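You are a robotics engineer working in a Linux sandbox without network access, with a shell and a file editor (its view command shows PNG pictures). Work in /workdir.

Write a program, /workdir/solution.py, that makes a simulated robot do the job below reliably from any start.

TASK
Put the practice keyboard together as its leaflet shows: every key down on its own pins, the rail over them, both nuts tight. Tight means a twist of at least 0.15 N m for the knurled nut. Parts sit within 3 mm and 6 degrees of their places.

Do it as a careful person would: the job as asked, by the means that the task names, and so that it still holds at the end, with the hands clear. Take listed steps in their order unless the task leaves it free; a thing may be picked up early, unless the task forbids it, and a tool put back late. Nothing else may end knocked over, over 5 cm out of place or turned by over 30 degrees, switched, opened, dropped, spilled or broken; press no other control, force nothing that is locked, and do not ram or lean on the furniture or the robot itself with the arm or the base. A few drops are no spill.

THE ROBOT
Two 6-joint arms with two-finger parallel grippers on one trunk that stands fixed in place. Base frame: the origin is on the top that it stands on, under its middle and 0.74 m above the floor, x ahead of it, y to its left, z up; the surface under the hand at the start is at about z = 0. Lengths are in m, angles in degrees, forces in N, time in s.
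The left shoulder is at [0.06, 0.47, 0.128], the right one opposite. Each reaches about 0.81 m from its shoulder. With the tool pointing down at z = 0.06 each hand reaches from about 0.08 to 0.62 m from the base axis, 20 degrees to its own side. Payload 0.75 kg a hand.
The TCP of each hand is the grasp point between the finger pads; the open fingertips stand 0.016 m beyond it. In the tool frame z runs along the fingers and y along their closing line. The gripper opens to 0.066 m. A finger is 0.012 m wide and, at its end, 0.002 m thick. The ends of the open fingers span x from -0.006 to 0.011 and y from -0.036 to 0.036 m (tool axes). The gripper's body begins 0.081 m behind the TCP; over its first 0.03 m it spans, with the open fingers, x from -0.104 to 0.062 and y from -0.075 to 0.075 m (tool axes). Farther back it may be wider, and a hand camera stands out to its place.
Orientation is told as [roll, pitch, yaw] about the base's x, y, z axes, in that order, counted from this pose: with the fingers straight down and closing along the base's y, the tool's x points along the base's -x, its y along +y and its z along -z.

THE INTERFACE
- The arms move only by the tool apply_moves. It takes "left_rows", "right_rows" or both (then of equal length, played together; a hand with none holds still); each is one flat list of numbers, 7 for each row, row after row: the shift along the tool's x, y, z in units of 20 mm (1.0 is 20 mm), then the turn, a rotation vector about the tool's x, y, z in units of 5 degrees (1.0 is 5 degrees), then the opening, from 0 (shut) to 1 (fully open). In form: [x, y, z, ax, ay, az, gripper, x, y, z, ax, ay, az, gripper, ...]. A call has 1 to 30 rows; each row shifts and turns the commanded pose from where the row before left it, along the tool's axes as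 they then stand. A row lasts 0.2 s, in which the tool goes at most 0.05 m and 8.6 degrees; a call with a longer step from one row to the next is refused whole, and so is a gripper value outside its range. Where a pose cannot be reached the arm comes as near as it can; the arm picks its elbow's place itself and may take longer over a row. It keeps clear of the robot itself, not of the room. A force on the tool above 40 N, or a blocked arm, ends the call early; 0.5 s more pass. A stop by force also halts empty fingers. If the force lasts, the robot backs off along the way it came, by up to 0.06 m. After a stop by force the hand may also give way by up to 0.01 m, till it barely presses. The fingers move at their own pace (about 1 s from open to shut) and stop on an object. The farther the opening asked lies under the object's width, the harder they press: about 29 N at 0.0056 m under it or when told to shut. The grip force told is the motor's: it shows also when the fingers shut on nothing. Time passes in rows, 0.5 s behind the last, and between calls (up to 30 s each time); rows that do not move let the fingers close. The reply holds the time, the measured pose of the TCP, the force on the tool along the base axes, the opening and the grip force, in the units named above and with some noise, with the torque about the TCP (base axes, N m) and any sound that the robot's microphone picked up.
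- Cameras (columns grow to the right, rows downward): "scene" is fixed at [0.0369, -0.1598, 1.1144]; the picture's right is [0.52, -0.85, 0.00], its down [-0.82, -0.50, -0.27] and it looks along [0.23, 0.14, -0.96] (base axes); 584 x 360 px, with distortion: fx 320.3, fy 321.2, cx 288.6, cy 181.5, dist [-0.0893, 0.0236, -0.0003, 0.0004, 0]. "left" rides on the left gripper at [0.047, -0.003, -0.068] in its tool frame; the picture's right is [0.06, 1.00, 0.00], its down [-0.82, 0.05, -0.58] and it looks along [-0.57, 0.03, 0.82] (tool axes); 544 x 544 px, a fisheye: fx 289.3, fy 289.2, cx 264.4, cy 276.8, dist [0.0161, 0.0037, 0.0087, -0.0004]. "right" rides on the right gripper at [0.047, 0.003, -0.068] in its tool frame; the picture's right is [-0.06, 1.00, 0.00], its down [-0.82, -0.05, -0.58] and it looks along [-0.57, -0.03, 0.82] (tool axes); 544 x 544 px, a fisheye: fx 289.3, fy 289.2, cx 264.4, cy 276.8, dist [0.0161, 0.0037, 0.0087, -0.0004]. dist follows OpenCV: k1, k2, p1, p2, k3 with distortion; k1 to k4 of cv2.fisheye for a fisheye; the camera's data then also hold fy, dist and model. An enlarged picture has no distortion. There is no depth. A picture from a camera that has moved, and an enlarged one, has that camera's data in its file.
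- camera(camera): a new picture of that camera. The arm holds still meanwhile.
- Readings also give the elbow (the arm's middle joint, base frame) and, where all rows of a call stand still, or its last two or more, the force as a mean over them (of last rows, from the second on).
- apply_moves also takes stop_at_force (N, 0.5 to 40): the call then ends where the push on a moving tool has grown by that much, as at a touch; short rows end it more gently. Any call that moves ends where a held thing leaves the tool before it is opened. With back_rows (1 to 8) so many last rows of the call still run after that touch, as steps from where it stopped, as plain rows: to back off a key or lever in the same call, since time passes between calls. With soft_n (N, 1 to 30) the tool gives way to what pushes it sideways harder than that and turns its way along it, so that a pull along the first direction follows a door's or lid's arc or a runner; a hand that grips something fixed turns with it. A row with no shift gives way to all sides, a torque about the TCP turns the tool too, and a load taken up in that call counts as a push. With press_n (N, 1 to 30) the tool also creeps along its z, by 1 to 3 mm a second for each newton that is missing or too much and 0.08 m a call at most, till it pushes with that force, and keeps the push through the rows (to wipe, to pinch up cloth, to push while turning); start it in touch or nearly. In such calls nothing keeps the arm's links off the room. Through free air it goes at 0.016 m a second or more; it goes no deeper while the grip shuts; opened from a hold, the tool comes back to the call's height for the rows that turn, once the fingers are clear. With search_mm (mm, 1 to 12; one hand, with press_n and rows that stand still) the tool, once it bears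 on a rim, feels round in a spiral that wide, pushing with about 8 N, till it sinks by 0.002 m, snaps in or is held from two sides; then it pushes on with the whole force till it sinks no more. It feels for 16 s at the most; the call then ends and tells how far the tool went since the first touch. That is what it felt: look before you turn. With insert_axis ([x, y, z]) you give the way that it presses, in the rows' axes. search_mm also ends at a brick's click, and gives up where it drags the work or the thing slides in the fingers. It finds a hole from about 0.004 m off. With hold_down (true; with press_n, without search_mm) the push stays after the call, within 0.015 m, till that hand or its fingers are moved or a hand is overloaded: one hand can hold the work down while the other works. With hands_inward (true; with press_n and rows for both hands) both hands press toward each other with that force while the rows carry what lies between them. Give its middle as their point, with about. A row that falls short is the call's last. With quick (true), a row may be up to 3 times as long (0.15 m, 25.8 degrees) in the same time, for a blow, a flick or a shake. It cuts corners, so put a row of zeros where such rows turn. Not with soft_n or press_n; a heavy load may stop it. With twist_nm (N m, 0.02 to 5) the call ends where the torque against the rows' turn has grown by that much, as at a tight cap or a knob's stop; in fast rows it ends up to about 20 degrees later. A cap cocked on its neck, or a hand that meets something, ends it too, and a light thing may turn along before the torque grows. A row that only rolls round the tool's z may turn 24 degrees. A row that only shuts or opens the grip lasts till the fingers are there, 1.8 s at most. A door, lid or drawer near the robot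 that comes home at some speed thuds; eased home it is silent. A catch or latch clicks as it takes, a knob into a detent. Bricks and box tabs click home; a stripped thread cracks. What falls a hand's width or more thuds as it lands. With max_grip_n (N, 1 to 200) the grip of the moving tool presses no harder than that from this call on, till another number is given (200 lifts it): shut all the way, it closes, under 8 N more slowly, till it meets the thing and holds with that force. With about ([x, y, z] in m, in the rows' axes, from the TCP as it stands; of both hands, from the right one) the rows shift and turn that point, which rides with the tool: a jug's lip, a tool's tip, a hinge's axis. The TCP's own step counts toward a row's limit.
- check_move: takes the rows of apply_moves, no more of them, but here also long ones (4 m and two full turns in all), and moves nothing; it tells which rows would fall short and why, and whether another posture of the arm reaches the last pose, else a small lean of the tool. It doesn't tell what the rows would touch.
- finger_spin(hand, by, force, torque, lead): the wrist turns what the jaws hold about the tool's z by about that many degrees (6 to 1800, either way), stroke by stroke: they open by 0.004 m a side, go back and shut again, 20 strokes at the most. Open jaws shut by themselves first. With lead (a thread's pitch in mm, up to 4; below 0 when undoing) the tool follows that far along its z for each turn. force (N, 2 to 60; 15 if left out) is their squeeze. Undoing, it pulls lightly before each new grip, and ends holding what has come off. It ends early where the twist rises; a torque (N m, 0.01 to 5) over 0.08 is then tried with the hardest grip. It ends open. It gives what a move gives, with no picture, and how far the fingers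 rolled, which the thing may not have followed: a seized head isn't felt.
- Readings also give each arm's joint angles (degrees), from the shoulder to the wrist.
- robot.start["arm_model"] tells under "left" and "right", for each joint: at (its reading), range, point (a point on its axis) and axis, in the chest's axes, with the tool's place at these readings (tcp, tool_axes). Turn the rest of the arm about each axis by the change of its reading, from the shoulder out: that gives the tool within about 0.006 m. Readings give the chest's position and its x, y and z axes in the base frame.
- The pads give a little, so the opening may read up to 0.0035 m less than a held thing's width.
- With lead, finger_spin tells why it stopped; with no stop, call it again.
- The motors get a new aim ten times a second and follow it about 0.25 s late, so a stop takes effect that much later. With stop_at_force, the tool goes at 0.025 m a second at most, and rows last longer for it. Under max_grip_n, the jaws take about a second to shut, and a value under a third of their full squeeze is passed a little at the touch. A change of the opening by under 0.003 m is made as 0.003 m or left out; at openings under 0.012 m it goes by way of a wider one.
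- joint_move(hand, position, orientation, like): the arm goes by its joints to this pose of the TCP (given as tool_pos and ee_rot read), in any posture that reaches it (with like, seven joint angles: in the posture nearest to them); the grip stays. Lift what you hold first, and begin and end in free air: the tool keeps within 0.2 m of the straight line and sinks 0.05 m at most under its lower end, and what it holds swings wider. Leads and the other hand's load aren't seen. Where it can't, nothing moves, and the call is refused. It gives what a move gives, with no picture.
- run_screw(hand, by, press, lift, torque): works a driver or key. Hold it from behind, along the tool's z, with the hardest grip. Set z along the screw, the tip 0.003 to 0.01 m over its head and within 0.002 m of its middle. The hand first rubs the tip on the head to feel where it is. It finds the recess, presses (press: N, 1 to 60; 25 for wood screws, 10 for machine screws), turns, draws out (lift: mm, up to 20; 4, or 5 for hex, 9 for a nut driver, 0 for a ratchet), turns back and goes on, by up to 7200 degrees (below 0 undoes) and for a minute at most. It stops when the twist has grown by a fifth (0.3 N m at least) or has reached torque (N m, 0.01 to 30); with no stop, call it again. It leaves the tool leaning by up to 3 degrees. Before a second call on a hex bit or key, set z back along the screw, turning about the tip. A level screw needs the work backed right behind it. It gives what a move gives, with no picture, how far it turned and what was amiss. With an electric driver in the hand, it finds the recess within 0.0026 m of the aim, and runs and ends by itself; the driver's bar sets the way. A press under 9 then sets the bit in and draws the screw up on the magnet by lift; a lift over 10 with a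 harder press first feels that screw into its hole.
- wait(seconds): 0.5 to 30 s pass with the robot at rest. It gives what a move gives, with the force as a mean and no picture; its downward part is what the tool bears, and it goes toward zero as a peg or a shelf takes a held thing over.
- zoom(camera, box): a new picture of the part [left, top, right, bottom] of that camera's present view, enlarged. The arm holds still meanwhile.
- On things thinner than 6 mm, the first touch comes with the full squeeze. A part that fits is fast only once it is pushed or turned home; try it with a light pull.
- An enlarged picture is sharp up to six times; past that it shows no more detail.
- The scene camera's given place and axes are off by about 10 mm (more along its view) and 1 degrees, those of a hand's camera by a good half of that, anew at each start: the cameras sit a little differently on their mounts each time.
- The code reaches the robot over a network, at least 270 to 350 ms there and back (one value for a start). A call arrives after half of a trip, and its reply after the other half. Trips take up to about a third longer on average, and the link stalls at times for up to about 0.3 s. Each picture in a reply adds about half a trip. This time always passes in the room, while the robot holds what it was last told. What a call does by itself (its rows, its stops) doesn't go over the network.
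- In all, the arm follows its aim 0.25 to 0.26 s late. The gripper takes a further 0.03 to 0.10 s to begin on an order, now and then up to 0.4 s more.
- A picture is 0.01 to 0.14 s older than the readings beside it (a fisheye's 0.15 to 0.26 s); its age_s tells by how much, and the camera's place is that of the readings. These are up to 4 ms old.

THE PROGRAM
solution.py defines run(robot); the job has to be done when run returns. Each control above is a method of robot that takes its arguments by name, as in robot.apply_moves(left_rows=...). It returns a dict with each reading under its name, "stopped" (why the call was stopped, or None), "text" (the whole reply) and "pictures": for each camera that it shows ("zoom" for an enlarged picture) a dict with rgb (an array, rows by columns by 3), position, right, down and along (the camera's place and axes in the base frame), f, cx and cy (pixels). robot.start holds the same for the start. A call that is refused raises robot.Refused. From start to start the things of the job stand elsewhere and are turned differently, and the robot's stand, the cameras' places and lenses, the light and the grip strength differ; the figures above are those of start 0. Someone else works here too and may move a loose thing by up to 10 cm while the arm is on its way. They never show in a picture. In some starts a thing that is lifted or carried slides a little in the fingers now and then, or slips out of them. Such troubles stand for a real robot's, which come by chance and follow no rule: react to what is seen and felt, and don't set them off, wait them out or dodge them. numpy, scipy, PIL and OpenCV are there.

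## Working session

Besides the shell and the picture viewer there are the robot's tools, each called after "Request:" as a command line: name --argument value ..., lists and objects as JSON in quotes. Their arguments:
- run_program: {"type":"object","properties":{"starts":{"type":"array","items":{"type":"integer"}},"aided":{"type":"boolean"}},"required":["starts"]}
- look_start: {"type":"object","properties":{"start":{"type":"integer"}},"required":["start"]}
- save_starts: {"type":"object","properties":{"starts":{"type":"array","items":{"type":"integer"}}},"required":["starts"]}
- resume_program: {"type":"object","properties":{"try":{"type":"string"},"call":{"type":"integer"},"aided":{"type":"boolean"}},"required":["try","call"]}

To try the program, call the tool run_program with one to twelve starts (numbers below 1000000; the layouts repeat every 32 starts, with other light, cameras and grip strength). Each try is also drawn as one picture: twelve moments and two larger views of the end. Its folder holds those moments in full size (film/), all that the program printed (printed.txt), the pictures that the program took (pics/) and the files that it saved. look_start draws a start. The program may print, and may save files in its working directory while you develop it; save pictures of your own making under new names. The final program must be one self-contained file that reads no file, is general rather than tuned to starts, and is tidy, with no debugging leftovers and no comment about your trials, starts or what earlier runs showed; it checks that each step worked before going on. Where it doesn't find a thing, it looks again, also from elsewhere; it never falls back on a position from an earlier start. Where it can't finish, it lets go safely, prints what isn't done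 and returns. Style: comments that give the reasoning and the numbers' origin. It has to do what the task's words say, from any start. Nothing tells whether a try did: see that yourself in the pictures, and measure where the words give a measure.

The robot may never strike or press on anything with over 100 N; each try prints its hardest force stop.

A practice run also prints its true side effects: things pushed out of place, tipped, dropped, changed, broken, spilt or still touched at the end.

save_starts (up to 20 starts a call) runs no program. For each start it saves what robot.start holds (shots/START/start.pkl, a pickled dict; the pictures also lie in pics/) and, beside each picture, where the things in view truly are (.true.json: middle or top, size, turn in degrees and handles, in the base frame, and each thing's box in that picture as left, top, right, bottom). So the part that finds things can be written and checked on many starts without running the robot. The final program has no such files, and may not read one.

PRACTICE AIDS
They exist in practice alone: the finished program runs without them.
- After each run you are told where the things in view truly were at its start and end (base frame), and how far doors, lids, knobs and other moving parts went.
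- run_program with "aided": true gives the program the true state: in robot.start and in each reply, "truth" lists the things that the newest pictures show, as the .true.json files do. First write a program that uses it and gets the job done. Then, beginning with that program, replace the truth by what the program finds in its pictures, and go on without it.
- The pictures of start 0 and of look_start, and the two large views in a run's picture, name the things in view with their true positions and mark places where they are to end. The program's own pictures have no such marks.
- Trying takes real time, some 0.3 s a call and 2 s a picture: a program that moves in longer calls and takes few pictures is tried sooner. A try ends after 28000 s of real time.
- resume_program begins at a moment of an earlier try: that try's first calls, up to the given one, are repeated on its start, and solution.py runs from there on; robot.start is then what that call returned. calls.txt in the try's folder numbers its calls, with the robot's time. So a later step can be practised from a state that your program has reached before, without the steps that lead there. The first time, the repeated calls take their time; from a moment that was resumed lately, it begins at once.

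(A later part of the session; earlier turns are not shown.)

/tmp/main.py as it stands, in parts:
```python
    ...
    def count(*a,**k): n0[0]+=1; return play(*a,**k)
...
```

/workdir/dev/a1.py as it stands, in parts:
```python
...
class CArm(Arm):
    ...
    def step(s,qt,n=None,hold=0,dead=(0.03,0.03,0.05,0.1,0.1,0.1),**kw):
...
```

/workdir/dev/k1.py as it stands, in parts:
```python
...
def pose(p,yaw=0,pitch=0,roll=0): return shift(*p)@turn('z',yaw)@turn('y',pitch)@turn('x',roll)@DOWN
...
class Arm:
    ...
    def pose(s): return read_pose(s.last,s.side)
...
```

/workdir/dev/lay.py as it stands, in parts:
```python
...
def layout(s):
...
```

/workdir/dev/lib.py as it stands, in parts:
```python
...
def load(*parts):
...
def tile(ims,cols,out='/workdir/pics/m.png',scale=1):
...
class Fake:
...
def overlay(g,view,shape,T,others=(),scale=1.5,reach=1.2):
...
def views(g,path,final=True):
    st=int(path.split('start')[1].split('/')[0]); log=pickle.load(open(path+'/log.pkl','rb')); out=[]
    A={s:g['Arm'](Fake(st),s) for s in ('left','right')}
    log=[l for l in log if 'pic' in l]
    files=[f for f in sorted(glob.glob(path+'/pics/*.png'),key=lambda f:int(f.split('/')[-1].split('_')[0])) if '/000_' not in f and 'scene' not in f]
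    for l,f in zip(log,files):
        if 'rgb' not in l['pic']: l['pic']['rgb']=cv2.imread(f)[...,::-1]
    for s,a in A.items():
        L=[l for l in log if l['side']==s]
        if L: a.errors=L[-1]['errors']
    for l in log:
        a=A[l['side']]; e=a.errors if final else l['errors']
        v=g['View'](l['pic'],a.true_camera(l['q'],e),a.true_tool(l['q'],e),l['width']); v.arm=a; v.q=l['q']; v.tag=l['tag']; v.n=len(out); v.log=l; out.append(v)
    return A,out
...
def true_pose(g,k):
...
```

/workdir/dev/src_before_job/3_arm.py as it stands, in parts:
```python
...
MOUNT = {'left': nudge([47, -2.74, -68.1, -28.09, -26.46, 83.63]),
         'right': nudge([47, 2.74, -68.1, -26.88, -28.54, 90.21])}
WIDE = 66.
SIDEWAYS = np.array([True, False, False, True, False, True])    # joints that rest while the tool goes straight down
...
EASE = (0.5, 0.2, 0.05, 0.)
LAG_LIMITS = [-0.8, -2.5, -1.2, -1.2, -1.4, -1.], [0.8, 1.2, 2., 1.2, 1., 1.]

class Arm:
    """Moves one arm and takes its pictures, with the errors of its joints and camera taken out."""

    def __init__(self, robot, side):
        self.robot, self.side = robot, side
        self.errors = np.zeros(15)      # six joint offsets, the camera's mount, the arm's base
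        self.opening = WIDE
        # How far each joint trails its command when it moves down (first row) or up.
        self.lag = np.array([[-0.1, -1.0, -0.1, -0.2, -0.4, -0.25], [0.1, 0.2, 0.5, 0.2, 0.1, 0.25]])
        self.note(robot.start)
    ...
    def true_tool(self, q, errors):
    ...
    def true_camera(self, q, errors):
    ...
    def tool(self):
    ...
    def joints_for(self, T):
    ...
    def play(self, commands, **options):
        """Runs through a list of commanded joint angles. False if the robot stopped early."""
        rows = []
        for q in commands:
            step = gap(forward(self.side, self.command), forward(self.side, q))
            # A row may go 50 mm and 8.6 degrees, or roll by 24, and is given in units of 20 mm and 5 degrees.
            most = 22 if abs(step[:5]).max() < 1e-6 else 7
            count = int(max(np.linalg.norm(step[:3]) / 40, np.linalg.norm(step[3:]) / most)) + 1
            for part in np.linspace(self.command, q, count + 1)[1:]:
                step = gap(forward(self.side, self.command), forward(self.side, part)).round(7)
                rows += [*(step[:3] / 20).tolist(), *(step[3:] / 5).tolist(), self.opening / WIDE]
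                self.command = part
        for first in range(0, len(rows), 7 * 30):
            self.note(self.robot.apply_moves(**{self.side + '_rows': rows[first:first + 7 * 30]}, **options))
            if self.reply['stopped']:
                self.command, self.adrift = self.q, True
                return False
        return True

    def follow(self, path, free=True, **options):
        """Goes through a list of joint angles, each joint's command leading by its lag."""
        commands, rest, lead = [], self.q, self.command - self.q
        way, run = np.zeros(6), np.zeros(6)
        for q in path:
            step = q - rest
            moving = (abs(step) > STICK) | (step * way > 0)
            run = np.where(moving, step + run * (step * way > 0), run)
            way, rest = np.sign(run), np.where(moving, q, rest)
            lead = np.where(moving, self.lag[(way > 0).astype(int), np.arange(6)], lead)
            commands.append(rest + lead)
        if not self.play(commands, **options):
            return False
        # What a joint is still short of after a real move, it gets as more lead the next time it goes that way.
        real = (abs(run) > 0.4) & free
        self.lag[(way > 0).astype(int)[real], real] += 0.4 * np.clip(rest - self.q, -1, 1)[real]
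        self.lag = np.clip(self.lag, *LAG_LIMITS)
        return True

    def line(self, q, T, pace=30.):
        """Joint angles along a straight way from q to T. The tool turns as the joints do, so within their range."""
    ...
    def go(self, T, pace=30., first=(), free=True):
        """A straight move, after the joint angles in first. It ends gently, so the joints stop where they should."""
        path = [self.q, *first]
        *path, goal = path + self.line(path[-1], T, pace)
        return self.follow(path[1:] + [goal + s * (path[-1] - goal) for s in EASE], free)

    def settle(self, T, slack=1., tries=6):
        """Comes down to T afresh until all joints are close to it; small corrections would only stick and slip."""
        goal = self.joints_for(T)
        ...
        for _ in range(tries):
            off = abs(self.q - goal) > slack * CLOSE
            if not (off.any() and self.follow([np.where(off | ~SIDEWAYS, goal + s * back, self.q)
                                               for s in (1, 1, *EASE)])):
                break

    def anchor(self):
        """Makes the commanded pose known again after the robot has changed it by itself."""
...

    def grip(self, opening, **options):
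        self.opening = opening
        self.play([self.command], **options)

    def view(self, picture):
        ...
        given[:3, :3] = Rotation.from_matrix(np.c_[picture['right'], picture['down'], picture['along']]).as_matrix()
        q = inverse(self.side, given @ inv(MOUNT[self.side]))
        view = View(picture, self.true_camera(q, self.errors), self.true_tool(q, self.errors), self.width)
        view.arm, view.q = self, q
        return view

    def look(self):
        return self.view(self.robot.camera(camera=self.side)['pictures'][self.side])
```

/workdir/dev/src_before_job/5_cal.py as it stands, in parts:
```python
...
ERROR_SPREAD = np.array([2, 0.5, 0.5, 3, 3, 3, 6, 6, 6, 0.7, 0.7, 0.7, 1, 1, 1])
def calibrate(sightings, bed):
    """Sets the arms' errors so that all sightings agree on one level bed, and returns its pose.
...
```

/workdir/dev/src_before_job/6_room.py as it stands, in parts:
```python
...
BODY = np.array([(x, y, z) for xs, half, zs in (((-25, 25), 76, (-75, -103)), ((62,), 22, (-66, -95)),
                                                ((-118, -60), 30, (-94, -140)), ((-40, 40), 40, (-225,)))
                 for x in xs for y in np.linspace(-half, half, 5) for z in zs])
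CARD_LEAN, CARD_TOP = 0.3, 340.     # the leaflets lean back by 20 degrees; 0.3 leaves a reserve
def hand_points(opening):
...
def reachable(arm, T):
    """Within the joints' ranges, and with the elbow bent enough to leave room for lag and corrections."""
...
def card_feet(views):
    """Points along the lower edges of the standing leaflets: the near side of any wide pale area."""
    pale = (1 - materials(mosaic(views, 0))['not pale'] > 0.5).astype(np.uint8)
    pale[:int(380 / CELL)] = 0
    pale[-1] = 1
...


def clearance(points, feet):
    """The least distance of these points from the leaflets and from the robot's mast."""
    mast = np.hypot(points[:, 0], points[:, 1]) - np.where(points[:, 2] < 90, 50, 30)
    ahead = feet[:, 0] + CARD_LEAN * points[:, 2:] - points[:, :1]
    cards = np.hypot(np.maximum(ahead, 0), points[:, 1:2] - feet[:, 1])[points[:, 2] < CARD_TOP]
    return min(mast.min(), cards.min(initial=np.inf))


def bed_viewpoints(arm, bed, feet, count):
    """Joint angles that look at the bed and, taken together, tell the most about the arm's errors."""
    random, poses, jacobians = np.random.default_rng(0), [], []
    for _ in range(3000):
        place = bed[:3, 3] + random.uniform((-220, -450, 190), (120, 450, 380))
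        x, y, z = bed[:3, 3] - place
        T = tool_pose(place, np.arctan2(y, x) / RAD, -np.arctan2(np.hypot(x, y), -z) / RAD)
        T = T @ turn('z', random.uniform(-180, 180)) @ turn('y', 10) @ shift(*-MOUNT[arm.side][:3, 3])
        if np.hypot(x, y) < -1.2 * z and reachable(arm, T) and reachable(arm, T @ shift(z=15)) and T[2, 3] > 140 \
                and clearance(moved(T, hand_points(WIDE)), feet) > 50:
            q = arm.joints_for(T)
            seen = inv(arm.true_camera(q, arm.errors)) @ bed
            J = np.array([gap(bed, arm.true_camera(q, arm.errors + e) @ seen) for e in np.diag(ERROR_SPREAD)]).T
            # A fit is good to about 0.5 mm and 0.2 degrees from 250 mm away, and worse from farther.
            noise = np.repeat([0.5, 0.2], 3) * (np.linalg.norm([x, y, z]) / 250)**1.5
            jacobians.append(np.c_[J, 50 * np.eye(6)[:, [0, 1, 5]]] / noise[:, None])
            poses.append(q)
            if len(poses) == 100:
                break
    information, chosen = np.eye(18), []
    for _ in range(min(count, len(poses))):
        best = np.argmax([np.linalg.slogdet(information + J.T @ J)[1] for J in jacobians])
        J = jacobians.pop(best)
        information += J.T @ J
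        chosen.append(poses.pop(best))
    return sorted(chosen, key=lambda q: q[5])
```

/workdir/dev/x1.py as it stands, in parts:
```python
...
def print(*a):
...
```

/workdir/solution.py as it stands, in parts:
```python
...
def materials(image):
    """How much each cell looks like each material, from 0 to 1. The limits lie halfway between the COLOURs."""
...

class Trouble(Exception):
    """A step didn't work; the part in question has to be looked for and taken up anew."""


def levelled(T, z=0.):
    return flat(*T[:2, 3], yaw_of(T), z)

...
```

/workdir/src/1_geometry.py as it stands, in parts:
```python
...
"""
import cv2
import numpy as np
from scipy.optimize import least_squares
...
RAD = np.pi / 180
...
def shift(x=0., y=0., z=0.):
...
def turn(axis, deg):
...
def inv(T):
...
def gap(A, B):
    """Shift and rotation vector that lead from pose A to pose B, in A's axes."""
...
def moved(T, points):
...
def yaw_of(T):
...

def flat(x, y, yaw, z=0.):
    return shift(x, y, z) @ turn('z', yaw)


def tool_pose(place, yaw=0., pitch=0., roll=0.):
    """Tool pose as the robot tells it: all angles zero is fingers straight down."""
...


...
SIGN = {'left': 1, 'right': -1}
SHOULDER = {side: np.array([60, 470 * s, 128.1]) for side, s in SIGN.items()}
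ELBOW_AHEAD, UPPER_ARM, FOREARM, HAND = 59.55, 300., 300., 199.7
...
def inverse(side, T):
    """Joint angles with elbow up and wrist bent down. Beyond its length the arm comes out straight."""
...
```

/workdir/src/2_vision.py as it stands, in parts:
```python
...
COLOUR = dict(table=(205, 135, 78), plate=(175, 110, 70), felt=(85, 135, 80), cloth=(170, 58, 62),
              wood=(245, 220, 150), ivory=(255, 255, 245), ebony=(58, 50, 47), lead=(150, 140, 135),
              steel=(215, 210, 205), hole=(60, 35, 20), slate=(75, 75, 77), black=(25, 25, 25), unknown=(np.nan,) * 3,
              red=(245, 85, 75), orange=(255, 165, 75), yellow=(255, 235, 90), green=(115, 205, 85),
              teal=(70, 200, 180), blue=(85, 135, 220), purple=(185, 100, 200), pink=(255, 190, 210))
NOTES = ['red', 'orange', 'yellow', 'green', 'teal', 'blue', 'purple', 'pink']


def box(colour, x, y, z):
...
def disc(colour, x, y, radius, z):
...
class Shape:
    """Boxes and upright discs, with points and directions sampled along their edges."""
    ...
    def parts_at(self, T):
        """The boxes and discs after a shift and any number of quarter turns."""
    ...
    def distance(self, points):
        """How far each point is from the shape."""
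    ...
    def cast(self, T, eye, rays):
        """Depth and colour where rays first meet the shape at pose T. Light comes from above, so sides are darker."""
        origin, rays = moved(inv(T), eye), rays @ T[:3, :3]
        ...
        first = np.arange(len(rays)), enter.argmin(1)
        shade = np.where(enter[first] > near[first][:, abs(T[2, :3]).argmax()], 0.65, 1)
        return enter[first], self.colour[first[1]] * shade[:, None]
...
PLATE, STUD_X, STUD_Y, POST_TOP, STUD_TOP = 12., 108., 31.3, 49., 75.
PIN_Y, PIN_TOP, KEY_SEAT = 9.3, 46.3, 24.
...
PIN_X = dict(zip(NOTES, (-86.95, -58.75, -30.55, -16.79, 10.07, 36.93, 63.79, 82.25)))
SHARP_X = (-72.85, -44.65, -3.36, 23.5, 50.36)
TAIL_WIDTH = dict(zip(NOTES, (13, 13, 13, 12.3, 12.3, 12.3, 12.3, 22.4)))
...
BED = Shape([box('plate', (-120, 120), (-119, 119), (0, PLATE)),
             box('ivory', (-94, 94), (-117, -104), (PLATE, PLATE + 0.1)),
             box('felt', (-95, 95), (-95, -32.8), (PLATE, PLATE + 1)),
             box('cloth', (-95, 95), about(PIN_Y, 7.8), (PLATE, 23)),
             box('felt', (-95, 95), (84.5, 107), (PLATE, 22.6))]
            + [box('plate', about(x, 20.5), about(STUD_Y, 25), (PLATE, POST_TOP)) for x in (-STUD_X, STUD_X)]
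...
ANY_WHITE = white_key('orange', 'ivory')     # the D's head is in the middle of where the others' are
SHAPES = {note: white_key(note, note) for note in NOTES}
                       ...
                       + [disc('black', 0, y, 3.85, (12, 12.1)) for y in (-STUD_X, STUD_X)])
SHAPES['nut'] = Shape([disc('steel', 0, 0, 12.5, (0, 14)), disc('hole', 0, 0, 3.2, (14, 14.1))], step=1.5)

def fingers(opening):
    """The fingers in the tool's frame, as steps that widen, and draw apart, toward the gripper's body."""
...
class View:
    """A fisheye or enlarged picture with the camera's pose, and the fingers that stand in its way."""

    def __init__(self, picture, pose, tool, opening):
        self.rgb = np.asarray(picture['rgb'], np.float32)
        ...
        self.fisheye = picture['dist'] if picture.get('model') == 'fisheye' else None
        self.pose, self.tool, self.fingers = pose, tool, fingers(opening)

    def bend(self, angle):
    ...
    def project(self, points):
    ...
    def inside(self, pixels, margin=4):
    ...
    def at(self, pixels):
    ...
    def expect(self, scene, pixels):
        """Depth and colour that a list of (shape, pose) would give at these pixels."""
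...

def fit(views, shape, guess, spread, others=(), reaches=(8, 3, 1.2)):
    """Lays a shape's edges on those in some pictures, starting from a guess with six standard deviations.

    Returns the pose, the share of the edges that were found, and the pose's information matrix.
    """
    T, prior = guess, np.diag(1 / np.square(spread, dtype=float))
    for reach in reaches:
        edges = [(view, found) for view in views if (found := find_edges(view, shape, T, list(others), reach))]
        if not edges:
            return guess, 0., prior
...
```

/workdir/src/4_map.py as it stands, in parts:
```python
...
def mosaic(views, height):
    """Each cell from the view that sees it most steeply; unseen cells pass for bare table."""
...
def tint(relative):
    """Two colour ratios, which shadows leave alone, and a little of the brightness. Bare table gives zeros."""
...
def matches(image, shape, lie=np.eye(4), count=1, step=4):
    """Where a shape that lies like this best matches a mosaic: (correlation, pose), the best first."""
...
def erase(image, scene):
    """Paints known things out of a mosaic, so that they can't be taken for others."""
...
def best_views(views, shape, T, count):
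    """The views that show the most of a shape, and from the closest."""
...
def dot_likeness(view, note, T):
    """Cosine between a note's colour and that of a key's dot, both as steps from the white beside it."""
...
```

```bash
cd /workdir; python3 - <<'E'
def sub(f,a,b,n=1):
    s=open(f).read(); assert s.count(a)>=1,(f,a); open(f,'w').write(s.replace(a,b) if n==0 else s.replace(a,b,n))
f='src/6_room.py'
sub(f,"pale = (1 - materials(mosaic(views, 0))['not pale'] > 0.5).astype(np.uint8)","pale = (tint(mosaic(views, 0))[..., 1] > 0.5).astype(np.uint8)")
s=open(f).read(); i=s.index('def clearance')
s=s[:i]+'''def clearance(points, feet):
    """The least distance of these points from the leaflets and from the robot's mast."""
    mast = np.hypot(points[:, 0], points[:, 1]) - np.where(points[:, 2] < 90, 50, 30)
    ahead = feet[:, 0] + CARD_LEAN * points[:, 2:] - points[:, :1]
    cards = np.hypot(np.maximum(ahead, 0), points[:, 1:2] - feet[:, 1])[points[:, 2] < CARD_TOP]
    return min(mast.min(), cards.min(initial=np.inf))


def viewpoints(arm, target, feet, low, high, seed=0):
    """Up to 100 safe tool poses that look down on a point, with the camera between low and high of it."""
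    random, poses = np.random.default_rng(seed), []
    for _ in range(3000):
        x, y, z = away = random.uniform(low, high)
        T = tool_pose(target + away, np.arctan2(-y, -x) / RAD, -np.arctan2(np.hypot(x, y), z) / RAD)
        # Tipped by 10 degrees, the camera has the point well clear of the fingers.
        T = T @ turn('z', random.uniform(-180, 180)) @ turn('y', 10) @ shift(*-MOUNT[arm.side][:3, 3])
        if np.hypot(x, y) < 1.2 * z and reachable(arm, T) and reachable(arm, T @ shift(z=15)) and T[2, 3] > 140 \\
                and clearance(moved(T, hand_points(WIDE)), feet) > 50:
            poses.append(T)
            if len(poses) == 100:
                break
    return poses


def bed_viewpoints(arm, bed, feet, count):
    """Tool poses that look at the bed and, taken together, tell the most about the arm's errors."""
    poses, jacobians = viewpoints(arm, bed[:3, 3], feet, (-220, -450, 190), (120, 450, 380)), []
    for q in map(arm.joints_for, poses):
        seen = inv(arm.true_camera(q, arm.errors)) @ bed
        J = np.array([gap(bed, arm.true_camera(q, arm.errors + e) @ seen) for e in np.diag(ERROR_SPREAD)]).T
        # A fit is good to about 0.5 mm and 0.2 degrees from 250 mm away, and worse from farther.
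        noise = np.repeat([0.5, 0.2], 3) * (np.linalg.norm(seen[:3, 3]) / 250)**1.5
        jacobians.append(np.c_[J, 50 * np.eye(6)[:, [0, 1, 5]]] / noise[:, None])
    information, chosen = np.eye(18), []
    for _ in range(min(count, len(poses))):
        best = np.argmax([np.linalg.slogdet(information + J.T @ J)[1] for J in jacobians])
        J = jacobians.pop(best)
        information += J.T @ J
        chosen.append(poses.pop(best))
    return sorted(chosen, key=lambda T: arm.joints_for(T)[5])
'''
open(f,'w').write(s)
sub('src/1_geometry.py','import cv2\n','from functools import lru_cache\n\nimport cv2\n')
sub('src/1_geometry.py','''def flat(''','''def roll_of(T):
    """Which way up a part lies: 0 is upright, 90 and 270 are its sides."""
    return round(np.arctan2(-T[2, 0], T[2, 2]) / RAD / 90) % 4 * 90


def flat(''')
E
cat > dev/d9.py <<'E'
import sys; sys.path.insert(0,'dev')
from lib import *
from lay import layout
load(1,2,3,4,5,6,7)
D=pickle.load(open('dev/mos.pkl','rb')); sh=SHAPES['nut']; ims=[]
for r,m in list(D.items()):
    s=int(r.split('start')[1]); L=[true_pose(globals(),k) for k in layout(s%32)]
    A,V=views(globals(),'runs/'+r); V=V[:12]; scene=[(BED if k=='bed' else SHAPES[k],T) for k,T in L if k not in('nut',None)]
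    erase(m,[(Shape([box('wood',*(s.bounds+[[-5],[5]]).T)]),T) for s,T in scene]); o=r
    for c,T in matches(m,sh,count=5,step=360):
        W=best_views(V,sh,T,2); T,q,_=fit(W,sh,T,(6,8,1.5,.5,.5,3),[],(10,5,2.5,1.2))
        if q>0.35:
            v=W[0]; a=np.arange(12)*np.pi/6; ring=np.c_[np.cos(a),np.sin(a),0*a]
            h,g=(np.median(v.at(v.project(moved(T,rr*ring+(0,0,14)))[None])[0],0).mean() for rr in (1.2,8))
            o+=' | %.2f q%.2f z%.1f h%.2f (%d,%d)'%(c,q,T[2,3],h/g,*T[:2,3])
            p=v.project(moved(T,[0,0,7])).astype(int); ims.append(cv2.resize(cv2.getRectSubPix(v.rgb,(44,44),tuple(map(float,p))),None,fx=2,fy=2))
    print(o,flush=True)
tile(ims,16)
E
python3 dev/d9.py
```

```text
014_start0 | 0.91 q0.70 z-0.0 h0.18 (462,-249) | 0.90 q0.67 z1.1 h0.20 (572,-343) | 0.75 q0.41 z-1.1 h1.27 (359,599)
014_start12 | 0.91 q0.74 z0.4 h0.21 (431,-294) | 0.89 q0.53 z-0.3 h0.32 (226,751) | 0.89 q0.68 z1.4 h0.23 (475,-362) | 0.73 q0.42 z-0.6 h1.16 (370,492)
014_start5 | 0.90 q0.75 z0.2 h0.15 (425,-357) | 0.84 q0.88 z-2.1 h0.12 (444,-435) | 0.73 q0.46 z-1.5 h1.02 (317,545) | 0.70 q0.38 z-0.4 h0.37 (169,794)
014_start6 | 0.90 q0.70 z-0.5 h0.24 (461,-183) | 0.88 q0.69 z-0.4 h0.29 (481,-373) | 0.87 q0.44 z-0.3 h0.32 (229,749) | 0.69 q0.39 z-0.6 h1.71 (373,491)
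014_start7 | 0.88 q0.42 z0.1 h0.33 (226,749) | 0.86 q0.71 z1.1 h0.39 (487,-472) | 0.85 q0.63 z1.3 h0.46 (546,-380) | 0.78 q0.39 z-3.1 h1.06 (372,494)
014_start9 | 0.86 q0.76 z-1.5 h0.13 (531,-331) | 0.71 q0.36 z-0.5 h1.42 (365,600) | 0.65 q0.67 z-0.8 h0.25 (599,-378)
015_start1 | 0.91 q0.96 z-6.7 h0.28 (474,-34) | 0.88 q0.82 z-2.4 h0.36 (586,-267) | 0.73 q0.41 z-0.0 h1.59 (363,603)
015_start11 | 0.90 q0.60 z3.1 h0.26 (477,-550) | 0.87 q0.63 z2.5 h0.41 (512,-471) | 0.87 q0.50 z-3.7 h0.29 (218,653) | 0.77 q0.38 z-0.5 h1.18 (363,398)
015_start12 | 0.90 q0.72 z0.4 h0.25 (431,-294) | 0.89 q0.71 z2.0 h0.24 (474,-362) | 0.89 q0.56 z0.2 h0.29 (227,750)
015_start13 | 0.87 q0.72 z-0.1 h0.28 (481,-131) | 0.76 q0.56 z1.2 h0.61 (585,-321)
015_start14 | 0.89 q0.74 z-0.0 h0.21 (466,-243) | 0.88 q0.78 z-0.3 h0.14 (445,-300) | 0.59 q0.42 z-2.9 h0.36 (300,592)
015_start16 | 0.89 q0.47 z-5.1 h0.32 (222,651) | 0.88 q0.70 z-0.3 h0.37 (473,-382) | 0.87 q0.63 z-0.2 h0.42 (487,-643) | 0.66 q0.75 z-0.5 h0.03 (237,795)
015_start18 | 0.90 q0.72 z1.0 h0.20 (469,-361) | 0.88 q0.52 z-0.1 h0.43 (224,752) | 0.88 q0.58 z1.1 h0.45 (571,-385) | 0.72 q0.42 z-1.0 h1.08 (367,496)
015_start2 | 0.89 q0.47 z-0.0 h0.22 (597,-544) | 0.87 q0.54 z-1.1 h0.19 (467,-554) | 0.85 q0.48 z-2.5 h0.16 (226,651) | 0.75 q0.50 z-1.0 h1.23 (369,395)
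015_start28 | 0.92 q0.64 z-0.4 h0.18 (419,-251) | 0.91 q0.58 z-1.1 h0.26 (420,-305) | 0.75 q0.38 z-0.5 h1.35 (359,597)
015_start3 | 0.87 q0.96 z-2.4 h0.17 (469,-282) | 0.84 q0.73 z-2.6 h0.36 (589,-282) | 0.78 q0.54 z-1.7 h1.29 (368,595)
015_start4 | 0.87 q0.62 z-0.5 h0.40 (541,-344) | 0.83 q1.00 z-1.7 h0.23 (477,-198)
015_start8 | 0.89 q0.83 z-1.3 h0.42 (499,-301) | 0.87 q0.95 z-2.2 h0.48 (495,-362)
```

View /workdir/pics/m.png

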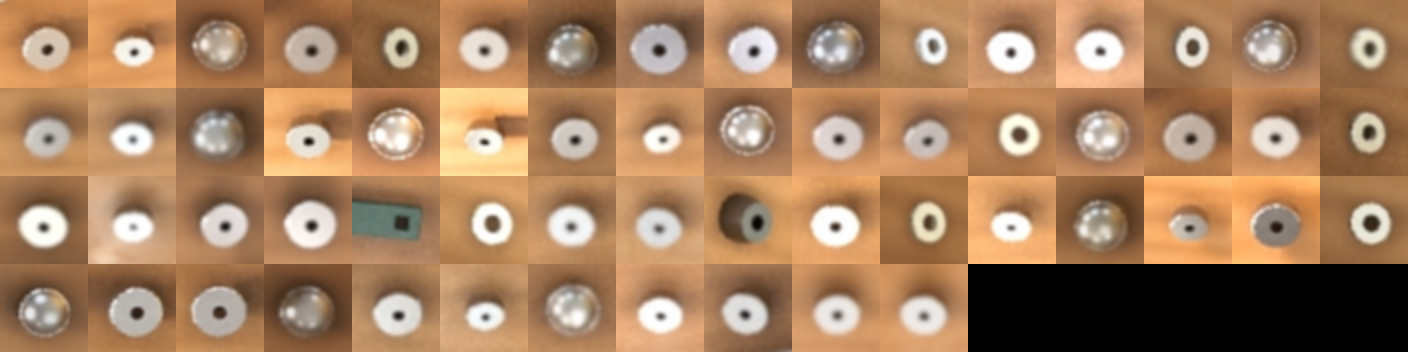

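```bash
cd /workdir; python3 - <<'E'
import sys; sys.path.insert(0,'dev')
from lib import *
load(1,2,3,4,5,6,7)
ims=[]
for r in ('015_start1','015_start4','015_start8','015_start13'):
    A,V=views(globals(),'runs/'+r,final=False); n=0
    for v in V:
        F=[T for k,T in v.log['fits'] if k=='nut']
        if F and n<6:
            n+=1; T=F[0]; im=overlay(globals(),v,SHAPES['nut'],T,scale=2); p=2*v.project(moved(T,[0,0,10]))
            ims.append(cv2.getRectSubPix(im,(260,260),tuple(map(float,p))))
tile(ims,6)
E
```

```text
(no output)
```

View /workdir/pics/m.png

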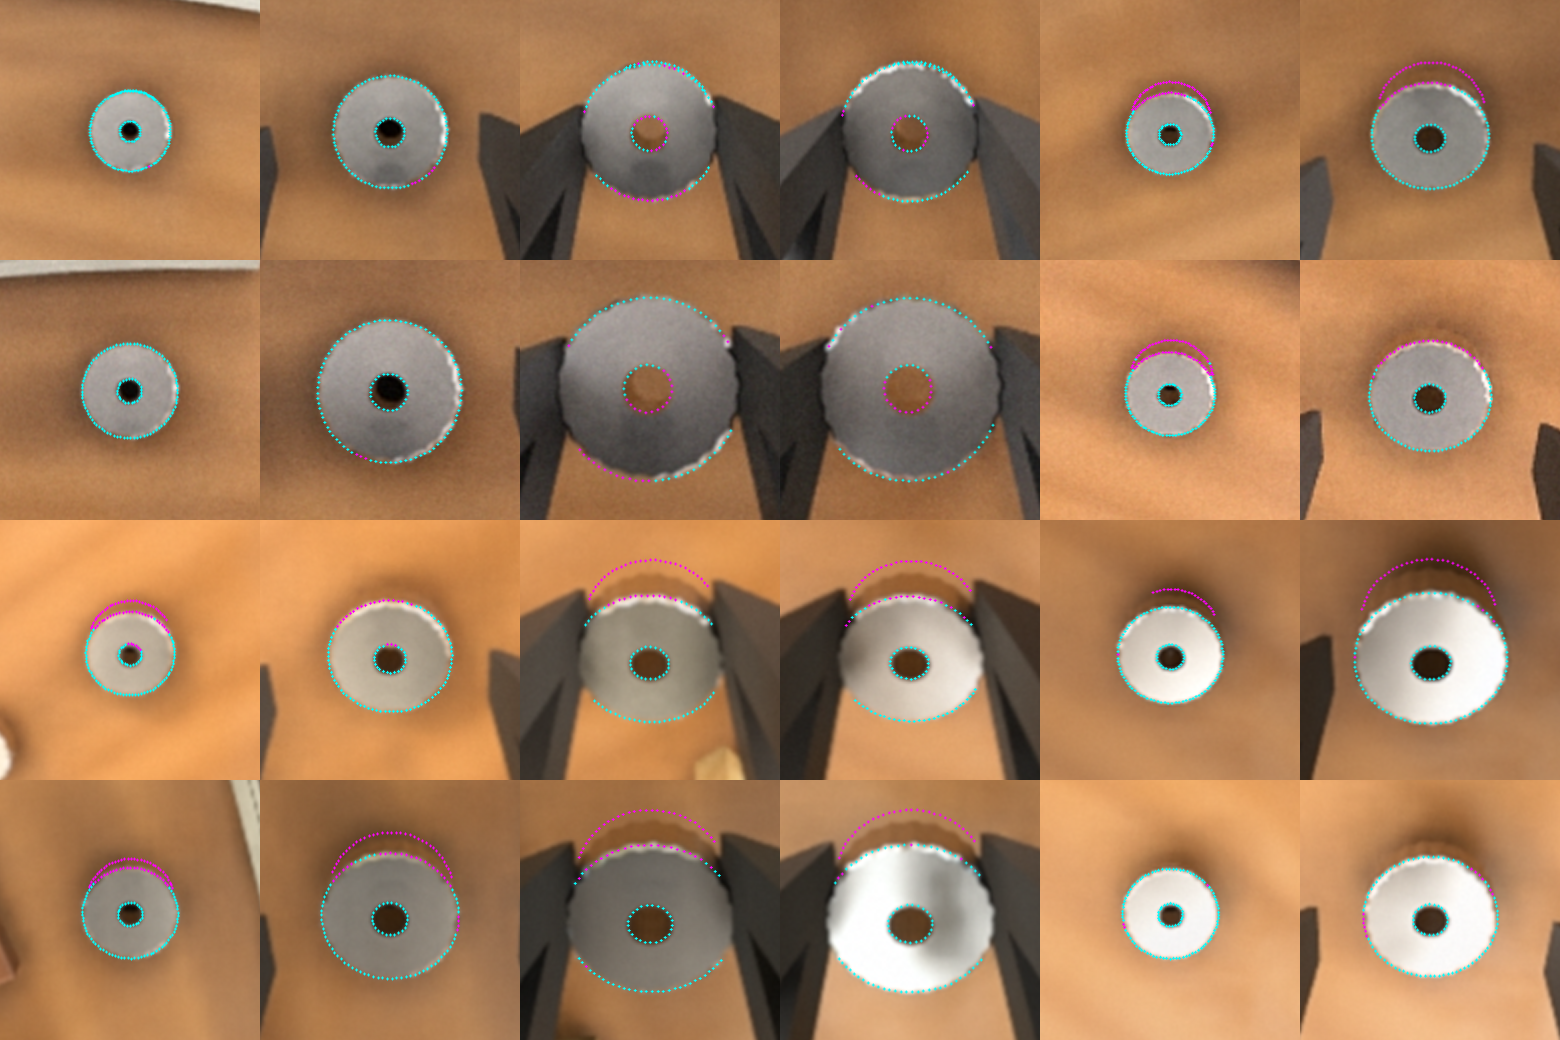

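```bash
cd /workdir; python3 - <<'E'
import sys; sys.path.insert(0,'dev')
from lib import *
load(1,2,3,4,5,6,7)
C=[]
for r in ('015_start1','015_start4','015_start8','015_start13','015_start14','015_start12'):
    A,V=views(globals(),'runs/'+r,final=False)
    for v in V[30:]:
        for k in v.log.get('truth') or []:
            if 'knurled' in k['name']:
                c=np.array(k['centre'])*1000; d=v.pose[:3,3]-c; p=v.project(c); el=np.degrees(np.arctan2(d[2],np.hypot(*d[:2])))
                if el<40 and v.inside(p,15) and np.isinf(v.expect([],p[None])[0][0]):
                    s=int(289*50/np.linalg.norm(d)); C.append((np.linalg.norm(d)+3*el,cv2.resize(cv2.getRectSubPix(v.rgb,(s,s),tuple(map(float,p))),(200,200),interpolation=cv2.INTER_CUBIC)))
C.sort(key=lambda c:c[0]); tile([c[1] for c in C[:14]],7)
E
ls pics | head -80 | tr '\n' ' '
```

```text
a.png b.png fr.png lay0.png lay1.png m.png m1.png scenes0.png scenes1.png scenes2.png scenes3.png 
```

View /workdir/pics/m.png

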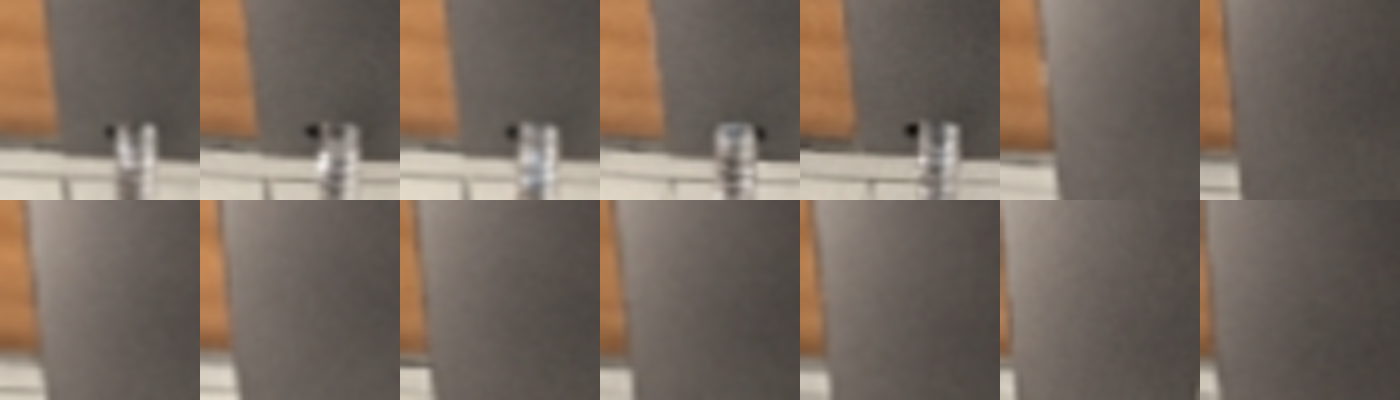

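```bash
cd /workdir; python3 - <<'E'
def sub(f,a,b,n=1):
    s=open(f).read(); assert s.count(a)>=1,(f,a); open(f,'w').write(s.replace(a,b) if n==0 else s.replace(a,b,n))
f='src/2_vision.py'
sub(f,"""SHAPES['nut'] = Shape([disc('steel', 0, 0, 12.5, (0, 14)), disc('hole', 0, 0, 3.2, (14, 14.1))], step=1.5)""",
"""SHAPES['nut'] = Shape([disc('mirror', 0, 0, 8, (0, 4)), disc('mirror', 0, 0, 12.4, (4, 13.9)),
                       disc('steel', 0, 0, 12.5, (13.9, 14)), disc('hole', 0, 0, 3, (14, 14.1))], step=1.5)""")
sub(f,"""pink=(255, 190, 210))
""","""pink=(255, 190, 210))
SHADE = 0.65        # light comes from above, so sides are this much darker
COLOUR['mirror'] = np.divide(COLOUR['table'], SHADE)    # bright metal: its sides show the table
""")
sub(f,"argmax()], 0.65, 1)","argmax()], SHADE, 1)")
sub(f,"at pose T. Light comes from above, so sides are darker.","at pose T.")
E
python3 dev/d9.py
```

```text
014_start0 | 0.91 q0.99 z-0.1 h0.19 (462,-249) | 0.90 q0.99 z1.1 h0.21 (572,-343) | 0.75 q0.62 z-2.4 h1.35 (360,599)
014_start12 | 0.91 q0.99 z0.5 h0.21 (431,-294) | 0.89 q0.71 z-0.1 h0.29 (226,750) | 0.89 q0.98 z1.5 h0.22 (474,-362) | 0.73 q0.50 z-0.7 h1.14 (370,493)
014_start5 | 0.90 q0.97 z0.6 h0.16 (425,-356) | 0.84 q0.97 z-2.2 h0.13 (444,-435) | 0.73 q0.53 z-1.1 h1.00 (317,545) | 0.70 q0.62 z-0.3 h0.37 (169,793)
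014_start6 | 0.90 q0.97 z-0.6 h0.24 (461,-183) | 0.88 q0.99 z-0.3 h0.29 (481,-373) | 0.87 q0.78 z-0.5 h0.31 (228,746) | 0.69 q0.54 z-1.2 h1.67 (373,490)
014_start7 | 0.88 q0.57 z-0.6 h0.33 (226,749) | 0.86 q0.98 z1.1 h0.40 (487,-472) | 0.85 q0.94 z1.2 h0.46 (546,-380) | 0.78 q0.47 z-4.7 h1.05 (373,494)
014_start9 | 0.86 q0.96 z-1.8 h0.13 (531,-331) | 0.71 q0.55 z-0.2 h1.36 (364,600) | 0.65 q0.92 z-1.3 h0.24 (599,-378) | 0.63 q0.35 z-5.3 h1.87 (298,528)
015_start1 | 0.91 q0.98 z-7.1 h0.28 (474,-34) | 0.88 q0.91 z-2.7 h0.38 (586,-267) | 0.73 q0.47 z-1.6 h1.26 (359,602) | 0.59 q0.37 z-5.4 h0.61 (293,596)
015_start11 | 0.90 q0.95 z5.5 h0.25 (475,-551) | 0.87 q0.90 z2.6 h0.42 (511,-471) | 0.87 q0.58 z-5.5 h0.29 (217,654) | 0.77 q0.52 z-3.1 h1.27 (364,398)
015_start12 | 0.90 q0.97 z0.5 h0.26 (431,-294) | 0.89 q0.98 z2.2 h0.23 (474,-362) | 0.89 q0.78 z0.5 h0.31 (227,750) | 0.73 q0.49 z-2.4 h1.15 (370,493)
015_start13 | 0.87 q0.99 z-0.0 h0.28 (481,-131) | 0.76 q0.87 z1.9 h0.62 (585,-321) | 0.71 q0.49 z-1.8 h1.49 (365,597)
015_start14 | 0.89 q0.98 z0.0 h0.21 (466,-243) | 0.88 q0.98 z0.5 h0.18 (445,-300) | 0.68 q0.55 z-0.9 h1.47 (369,596) | 0.59 q0.47 z-3.1 h0.36 (301,592)
015_start16 | 0.89 q0.63 z-6.8 h0.31 (221,653) | 0.88 q0.98 z-0.3 h0.37 (473,-382) | 0.87 q0.95 z0.1 h0.43 (487,-643) | 0.76 q0.55 z-1.9 h1.08 (367,397) | 0.66 q0.95 z-1.6 h0.03 (237,796)
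015_start18 | 0.90 q0.99 z1.1 h0.21 (469,-361) | 0.88 q0.75 z-0.1 h0.41 (224,752) | 0.88 q0.93 z1.2 h0.44 (571,-385) | 0.72 q0.51 z-1.9 h1.07 (367,496)
015_start2 | 0.89 q0.95 z-0.3 h0.22 (597,-544) | 0.87 q0.95 z-0.3 h0.20 (466,-554) | 0.85 q0.86 z-8.2 h0.16 (225,653) | 0.75 q0.68 z-1.6 h1.16 (369,395) | 0.69 q0.35 z1.3 h0.89 (373,331)
015_start28 | 0.92 q0.87 z-0.3 h0.18 (418,-251) | 0.91 q0.97 z0.9 h0.27 (418,-306) | 0.75 q0.54 z-2.4 h1.37 (360,597) | 0.61 q0.41 z-5.2 h0.21 (289,594)
015_start3 | 0.87 q0.98 z-2.5 h0.17 (469,-282) | 0.84 q0.74 z-2.8 h0.36 (589,-282) | 0.78 q0.60 z-2.7 h1.33 (368,595)
015_start4 | 0.87 q0.92 z-0.5 h0.40 (541,-344) | 0.83 q1.00 z-1.7 h0.24 (477,-198) | 0.69 q0.54 z-1.4 h1.37 (366,595) | 0.64 q0.36 z0.3 h0.75 (629,-764)
015_start8 | 0.89 q0.93 z-1.6 h0.41 (499,-301) | 0.87 q0.98 z-2.3 h0.48 (495,-362) | 0.72 q0.56 z-2.8 h1.29 (375,597) | 0.58 q0.36 z-6.1 h0.52 (306,594)
```

```bash
cd /workdir; python3 - <<'E'
def sub(f,a,b,n=1):
    s=open(f).read(); assert s.count(a)>=1,(f,a); open(f,'w').write(s.replace(a,b) if n==0 else s.replace(a,b,n))
f='src/3_arm.py'
sub(f,'''class Arm:
''','''class Trouble(Exception):
    """A step didn't work, so things have to be looked at anew."""


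class Arm:
''')
sub(f,'''"""Runs through a list of commanded joint angles. False if the robot stopped early."""''','''"""Runs through a list of commanded joint angles."""''')
sub(f,'''                return False
        return True

    def follow''','''                raise Trouble(self.reply['stopped'])

    def follow''')
sub(f,'''        if not self.play(commands, **options):
            return False
''','''        self.play(commands, **options)
''')
sub(f,'''        self.lag = np.clip(self.lag, *LAG_LIMITS)
        return True
''','''        self.lag = np.clip(self.lag, *LAG_LIMITS)
''')
sub(f,"        return self.follow(path[1:]","        self.follow(path[1:]")
sub(f,'''            if not (off.any() and self.follow([np.where(off | ~SIDEWAYS, goal + s * back, self.q)
                                               for s in (1, 1, *EASE)])):
                break
''','''            if not off.any():
                break
            self.follow([np.where(off | ~SIDEWAYS, goal + s * back, self.q) for s in (1, 1, *EASE)])
''')
sub(f,'''    def grip(self, opening, **options):
        self.opening = opening
        self.play([self.command], **options)
''','''    def grip(self, opening):
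        self.opening = opening
        self.play([self.command])

    def lift(self, height, pace=15.):
        self.go(shift(z=height) @ self.tool, pace)
        if self.adrift:
            self.anchor()
''')
sub(f,'''        return self.view(self.robot.camera(camera=self.side)['pictures'][self.side])''','''        reply = self.robot.camera(camera=self.side)
        self.width = 1000 * reply[self.side + '_opening']
        return self.view(reply['pictures'][self.side])''')
f='src/2_vision.py'
sub(f,'''def fit(views, shape, guess, spread, others=(), reaches=(8, 3, 1.2)):
    """Lays a shape's edges on those in some pictures, starting from a guess with six standard deviations.

    Returns the pose, the share of the edges that were found, and the pose's information matrix.
    """
    T, prior = guess, np.diag(1 / np.square(spread, dtype=float))
''','''def fit(views, shape, guess, spread, others=(), reaches=(8, 3, 1.2)):
    """Lays a shape's edges on those in some pictures, starting from a guess.

    spread holds the guess's standard deviations: across, along and up, then the turns about these.
    Returns the pose, the share of the edges that were found, and the pose's information matrix.
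    """
    spread = np.array(spread, float)[[2, 1, 0, 5, 4, 3] if roll_of(guess) % 180 else slice(6)]
    T, prior = guess, np.diag(1 / spread**2)
''')
sub('src/1_geometry.py','''def tool_pose(''','''def levelled(T):
    return flat(*T[:2, 3], yaw_of(T))


def tool_pose(''')
E
cat > src/7_plan.py <<'E'


# ---------------------------------------------------------------- planning

CARRY = 125.        # the TCP's height on the way: a held part then passes about 35 above the studs
LAY_BY = 3.         # the cost of laying a part down on the way; a grasp that leans by 20 degrees costs 1
TIP = 16.           # the fingertips stand this far beyond the TCP
GAP = 7.            # room between each open finger and the part; the hand lands within 2 or 3 mm of its aim


class Part:
    def __init__(self, kind):
        self.kind, self.shape = kind, SHAPES[kind]
        self.pose = None        # None while it has to be looked for
        self.seat = None        # its pose in the bed's frame once it is in place

    def at_rest(self):
        """Its pose laid exactly on the table, unless it is too far from that to be lying there."""
        lie = self.shape.lie(roll_of(self.pose))
        T = self.pose @ inv(lie)
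        return levelled(T) @ lie if T[2, 3] < 7 and T[2, 2] > np.cos(4 * RAD) else self.pose


class Grasp:
    """A way to hold a part. Only a fine one shows the camera enough, and leaves room, to fit the part to the bed."""

    def __init__(self, lie, tips, width, cost, yaw, pitch=0, roll=0):
        self.lie, self.y, self.width = lie, tips[1], width
        self.pose = turn('y', -lie) @ tool_pose(tips, yaw, pitch, roll) @ shift(z=-TIP)
        self.fine = lie == cost == roll == 0 and abs(pitch) <= 20
        self.lean = np.hypot(pitch, roll)
        self.cost = cost + (pitch / 20)**2 + (roll / 10)**2 + 0.3 * (yaw < 0)
        self.outline = hand_points(width + 2 * GAP)
        # Once lifted, a part turns flat against the pads.
        self.lifted = Grasp(lie, tips, width, cost, yaw, pitch) if roll else self


@lru_cache(None)
def grasps(kind, lie):
    """All grasps for a kind of part, from places along it given as (y, height of the fingertips, width, cost)."""
    if kind == 'nut':
        return [Grasp(0, (0, 0, 4), 23.5, 0, yaw, pitch) for pitch in (0, -20, 20, -30, 30) for yaw in range(0, 360, 30)]
    width, height = {'rail': (22, 12), 'sharp': (11.5, 18)}.get(kind) or (TAIL_WIDTH[kind], 18)
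    x = height / 2 * np.sin(lie * RAD)
    if lie == 180:
        places = [(y, -10, width, cost) for y, cost in ((15, 1), (60, 2), (35, 2))]
    elif lie:
        places = [(y, 3.5 - width / 2, height, cost) for y, cost in ((30, 0), (15, 1), (60, 1), (80, 4))]
    elif kind == 'rail':
        places = [(y, 3.5, width, abs(y) / 15) for y in (0, -30, 30, -60, 60, -90, 90)]
    elif kind == 'sharp':
        places = [(-20, 20, 10, 0), (-45, 18, 10, 4), (15, 8, width, 1), (45, 8, width, 2)]
    else:
        # Beside the F and the high C there is no gap for a finger, so they are held higher up.
        places = [(-18, 11 if kind in ('green', 'pink') else 8, width, 0), (-48, 8, width, 2), (20, 8, width, 1),
                  (50, 8, width, 3)]
    return sorted((Grasp(lie, (x, y, z), width, cost, yaw, pitch, roll)
                   for y, z, width, cost in places for yaw in (90, -90)
                   for pitch in (0, -10, 10, -20, 20, -30, 30, -40, 40) for roll in (0, -12, 12, -24, 24)),
                  key=lambda grasp: grasp.cost)


def raised(T):
    """The tool's pose lifted to where it, and what it holds, passes over everything but the leaflets."""
    return shift(z=max(0, CARRY - T[2, 3])) @ T


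def ranked(options):
    return sorted((option for option in options if option[0] < np.inf), key=lambda option: option[0])


class Table:
    """What stands where, and which moves that allows."""

    def __init__(self, arms, kinds):
        self.arms, self.parts = arms, [Part(kind) for kind in kinds]
        self.bed, self.feet = None, np.zeros((0, 2))

    def other(self, arm):
        return self.arms[arm is self.arms[0]]

    def loose(self):
        return [part for part in self.parts if part.pose is not None and part.seat is None]

    def scene(self, without=None):
        return [(BED, self.bed)] + [(part.shape, part.pose) for part in self.parts
                                    if part is not without and part.pose is not None]

    def room(self, points, without=None):
        """How far each point is from the nearest thing."""
        return np.min([shape.distance(moved(inv(T), points)) for shape, T in self.scene(without)], axis=0)

    def effort(self, arm, part, pose, grasp, on_bed=False):
        """The cost of having the hand on a part at that pose: tight room and a stretched arm count. inf: can't."""
        T = pose @ grasp.pose
        stretch = np.linalg.norm(moved(raised(T), [0, 0, -HAND]) - SHOULDER[arm.side])
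        if stretch > 600 or not (reachable(arm, T) and reachable(arm, raised(T))):
            return np.inf
        points = moved(T, grasp.outline)
        room = min(clearance(points, self.feet) - 10, points[:len(BODY), 2].min() - 5)
        if not on_bed:
            room = self.room(points[points[:, 2] < STUD_TOP + 10], part).min(initial=room)
        return np.inf if room < 1.5 else max(0, stretch - 570) / 15 + max(0, 7 - room)**2 / 8

    def takes(self, part):
        """(cost, arm, grasp) for all ways to pick a part up, the cheapest first."""
        on_pins = part.pose[2, 3] > PLATE and part.kind in KEYS and abs(gap(self.bed, part.pose)[[1, 5]] - (PIN_Y, 0)).max() < 3
        return ranked((grasp.cost + self.effort(arm, part, part.pose, grasp, on_pins and grasp.fine), arm, grasp)
                      for arm in self.arms for grasp in grasps(part.kind, roll_of(part.pose)))

    def free_places(self, part):
        """(cost, pose) for places near the middle where a part could lie well clear of everything else."""
        x, y, yaw = np.random.default_rng(0).uniform((60, -330, 0), (520, 330, 360), (6000, 3)).T
        poses = np.array([flat(*place) for place in zip(x, y, yaw)])
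        low, high = part.shape.bounds
        spine = np.array([((low[0] + high[0]) / 2, y, 5) for y in np.linspace(low[1], high[1], 12)])
        points = np.array([moved(T, spine) for T in poses])
        room = self.room(points, part).min(1) - (high[0] - low[0]) / 2
        return [(max(0, 22 - r) / 6, T) for T, P, r in zip(poses, points, room)
                if r > 10 and clearance(P, self.feet) > 25]

    def route(self, part, seats):
        """(cost, arm, grasp, seat, lay-by) for an upright part's next move.

        It goes to one of the seats, or else to a place on the table from where a better grasp can get it there.
        """
        def cheapest(options, pose, limit, lifted=False):
            best = np.inf, None, None, None
            for cost, arm, grasp, *seat in options:
                if cost >= min(limit, best[0]):
                    break
                cost += self.effort(arm, part, pose, grasp.lifted if lifted else grasp)
                if cost < min(limit, best[0]):
                    best = cost, arm, grasp, seat[0] if seat else None
            return best

        takes = self.takes(part)[:60]
        puts = ranked((grasp.cost + self.effort(arm, part, self.bed @ seat, grasp, True), arm, grasp, seat)
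                      for seat in seats for arm in self.arms for grasp in grasps(part.kind, 0) if grasp.fine)
        best = *cheapest(puts, part.pose, np.inf), None
        if takes and puts and best[0] > LAY_BY:
            # Where one lay-by won't do, any place that a plain grasp reaches is a start.
            plain = [(3 * LAY_BY + puts[0][0], arm, grasp) for arm in self.arms for grasp in grasps(part.kind, 0)[:2]]
            for cost, pose in self.free_places(part):
                cost += LAY_BY
                cost += min(cheapest(puts, pose, best[0] - cost - takes[0][0])[0],
                            cheapest(plain, pose, best[0] - cost - takes[0][0])[0] + abs(pose[1, 3]) / 100)
                first, arm, grasp, _ = cheapest(takes, pose, best[0] - cost, True)
                if first + cost < best[0]:
                    best = first + cost, arm, grasp, None, pose
        return best

    def meeting(self, giver, part, grasp):
        """A pose in the air, and the other hand's grasp, to take over a tipped part by its neighbouring faces.

        The hands lean 45 degrees each toward their own sides, which keeps their bodies apart; the fingers
        cross, so they stay 45 mm from each other along the part.
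        """
        lie = 90 if grasp.lie == 180 else 0
        between = {90: 45, 180: 135, 270: 315}[grasp.lie]
        for second in grasps(part.kind, lie):
            if grasp.lean <= 10 and second.lean == 0 and abs(second.y - grasp.y) >= 45:
                for yaw in (90, -90):
                    pose = flat(280, 0, yaw, CARRY + 15) @ turn('y', between)
                    if (pose @ grasp.pose)[1, 2] * SIGN[giver.side] < 0 and reachable(giver, pose @ grasp.pose) \
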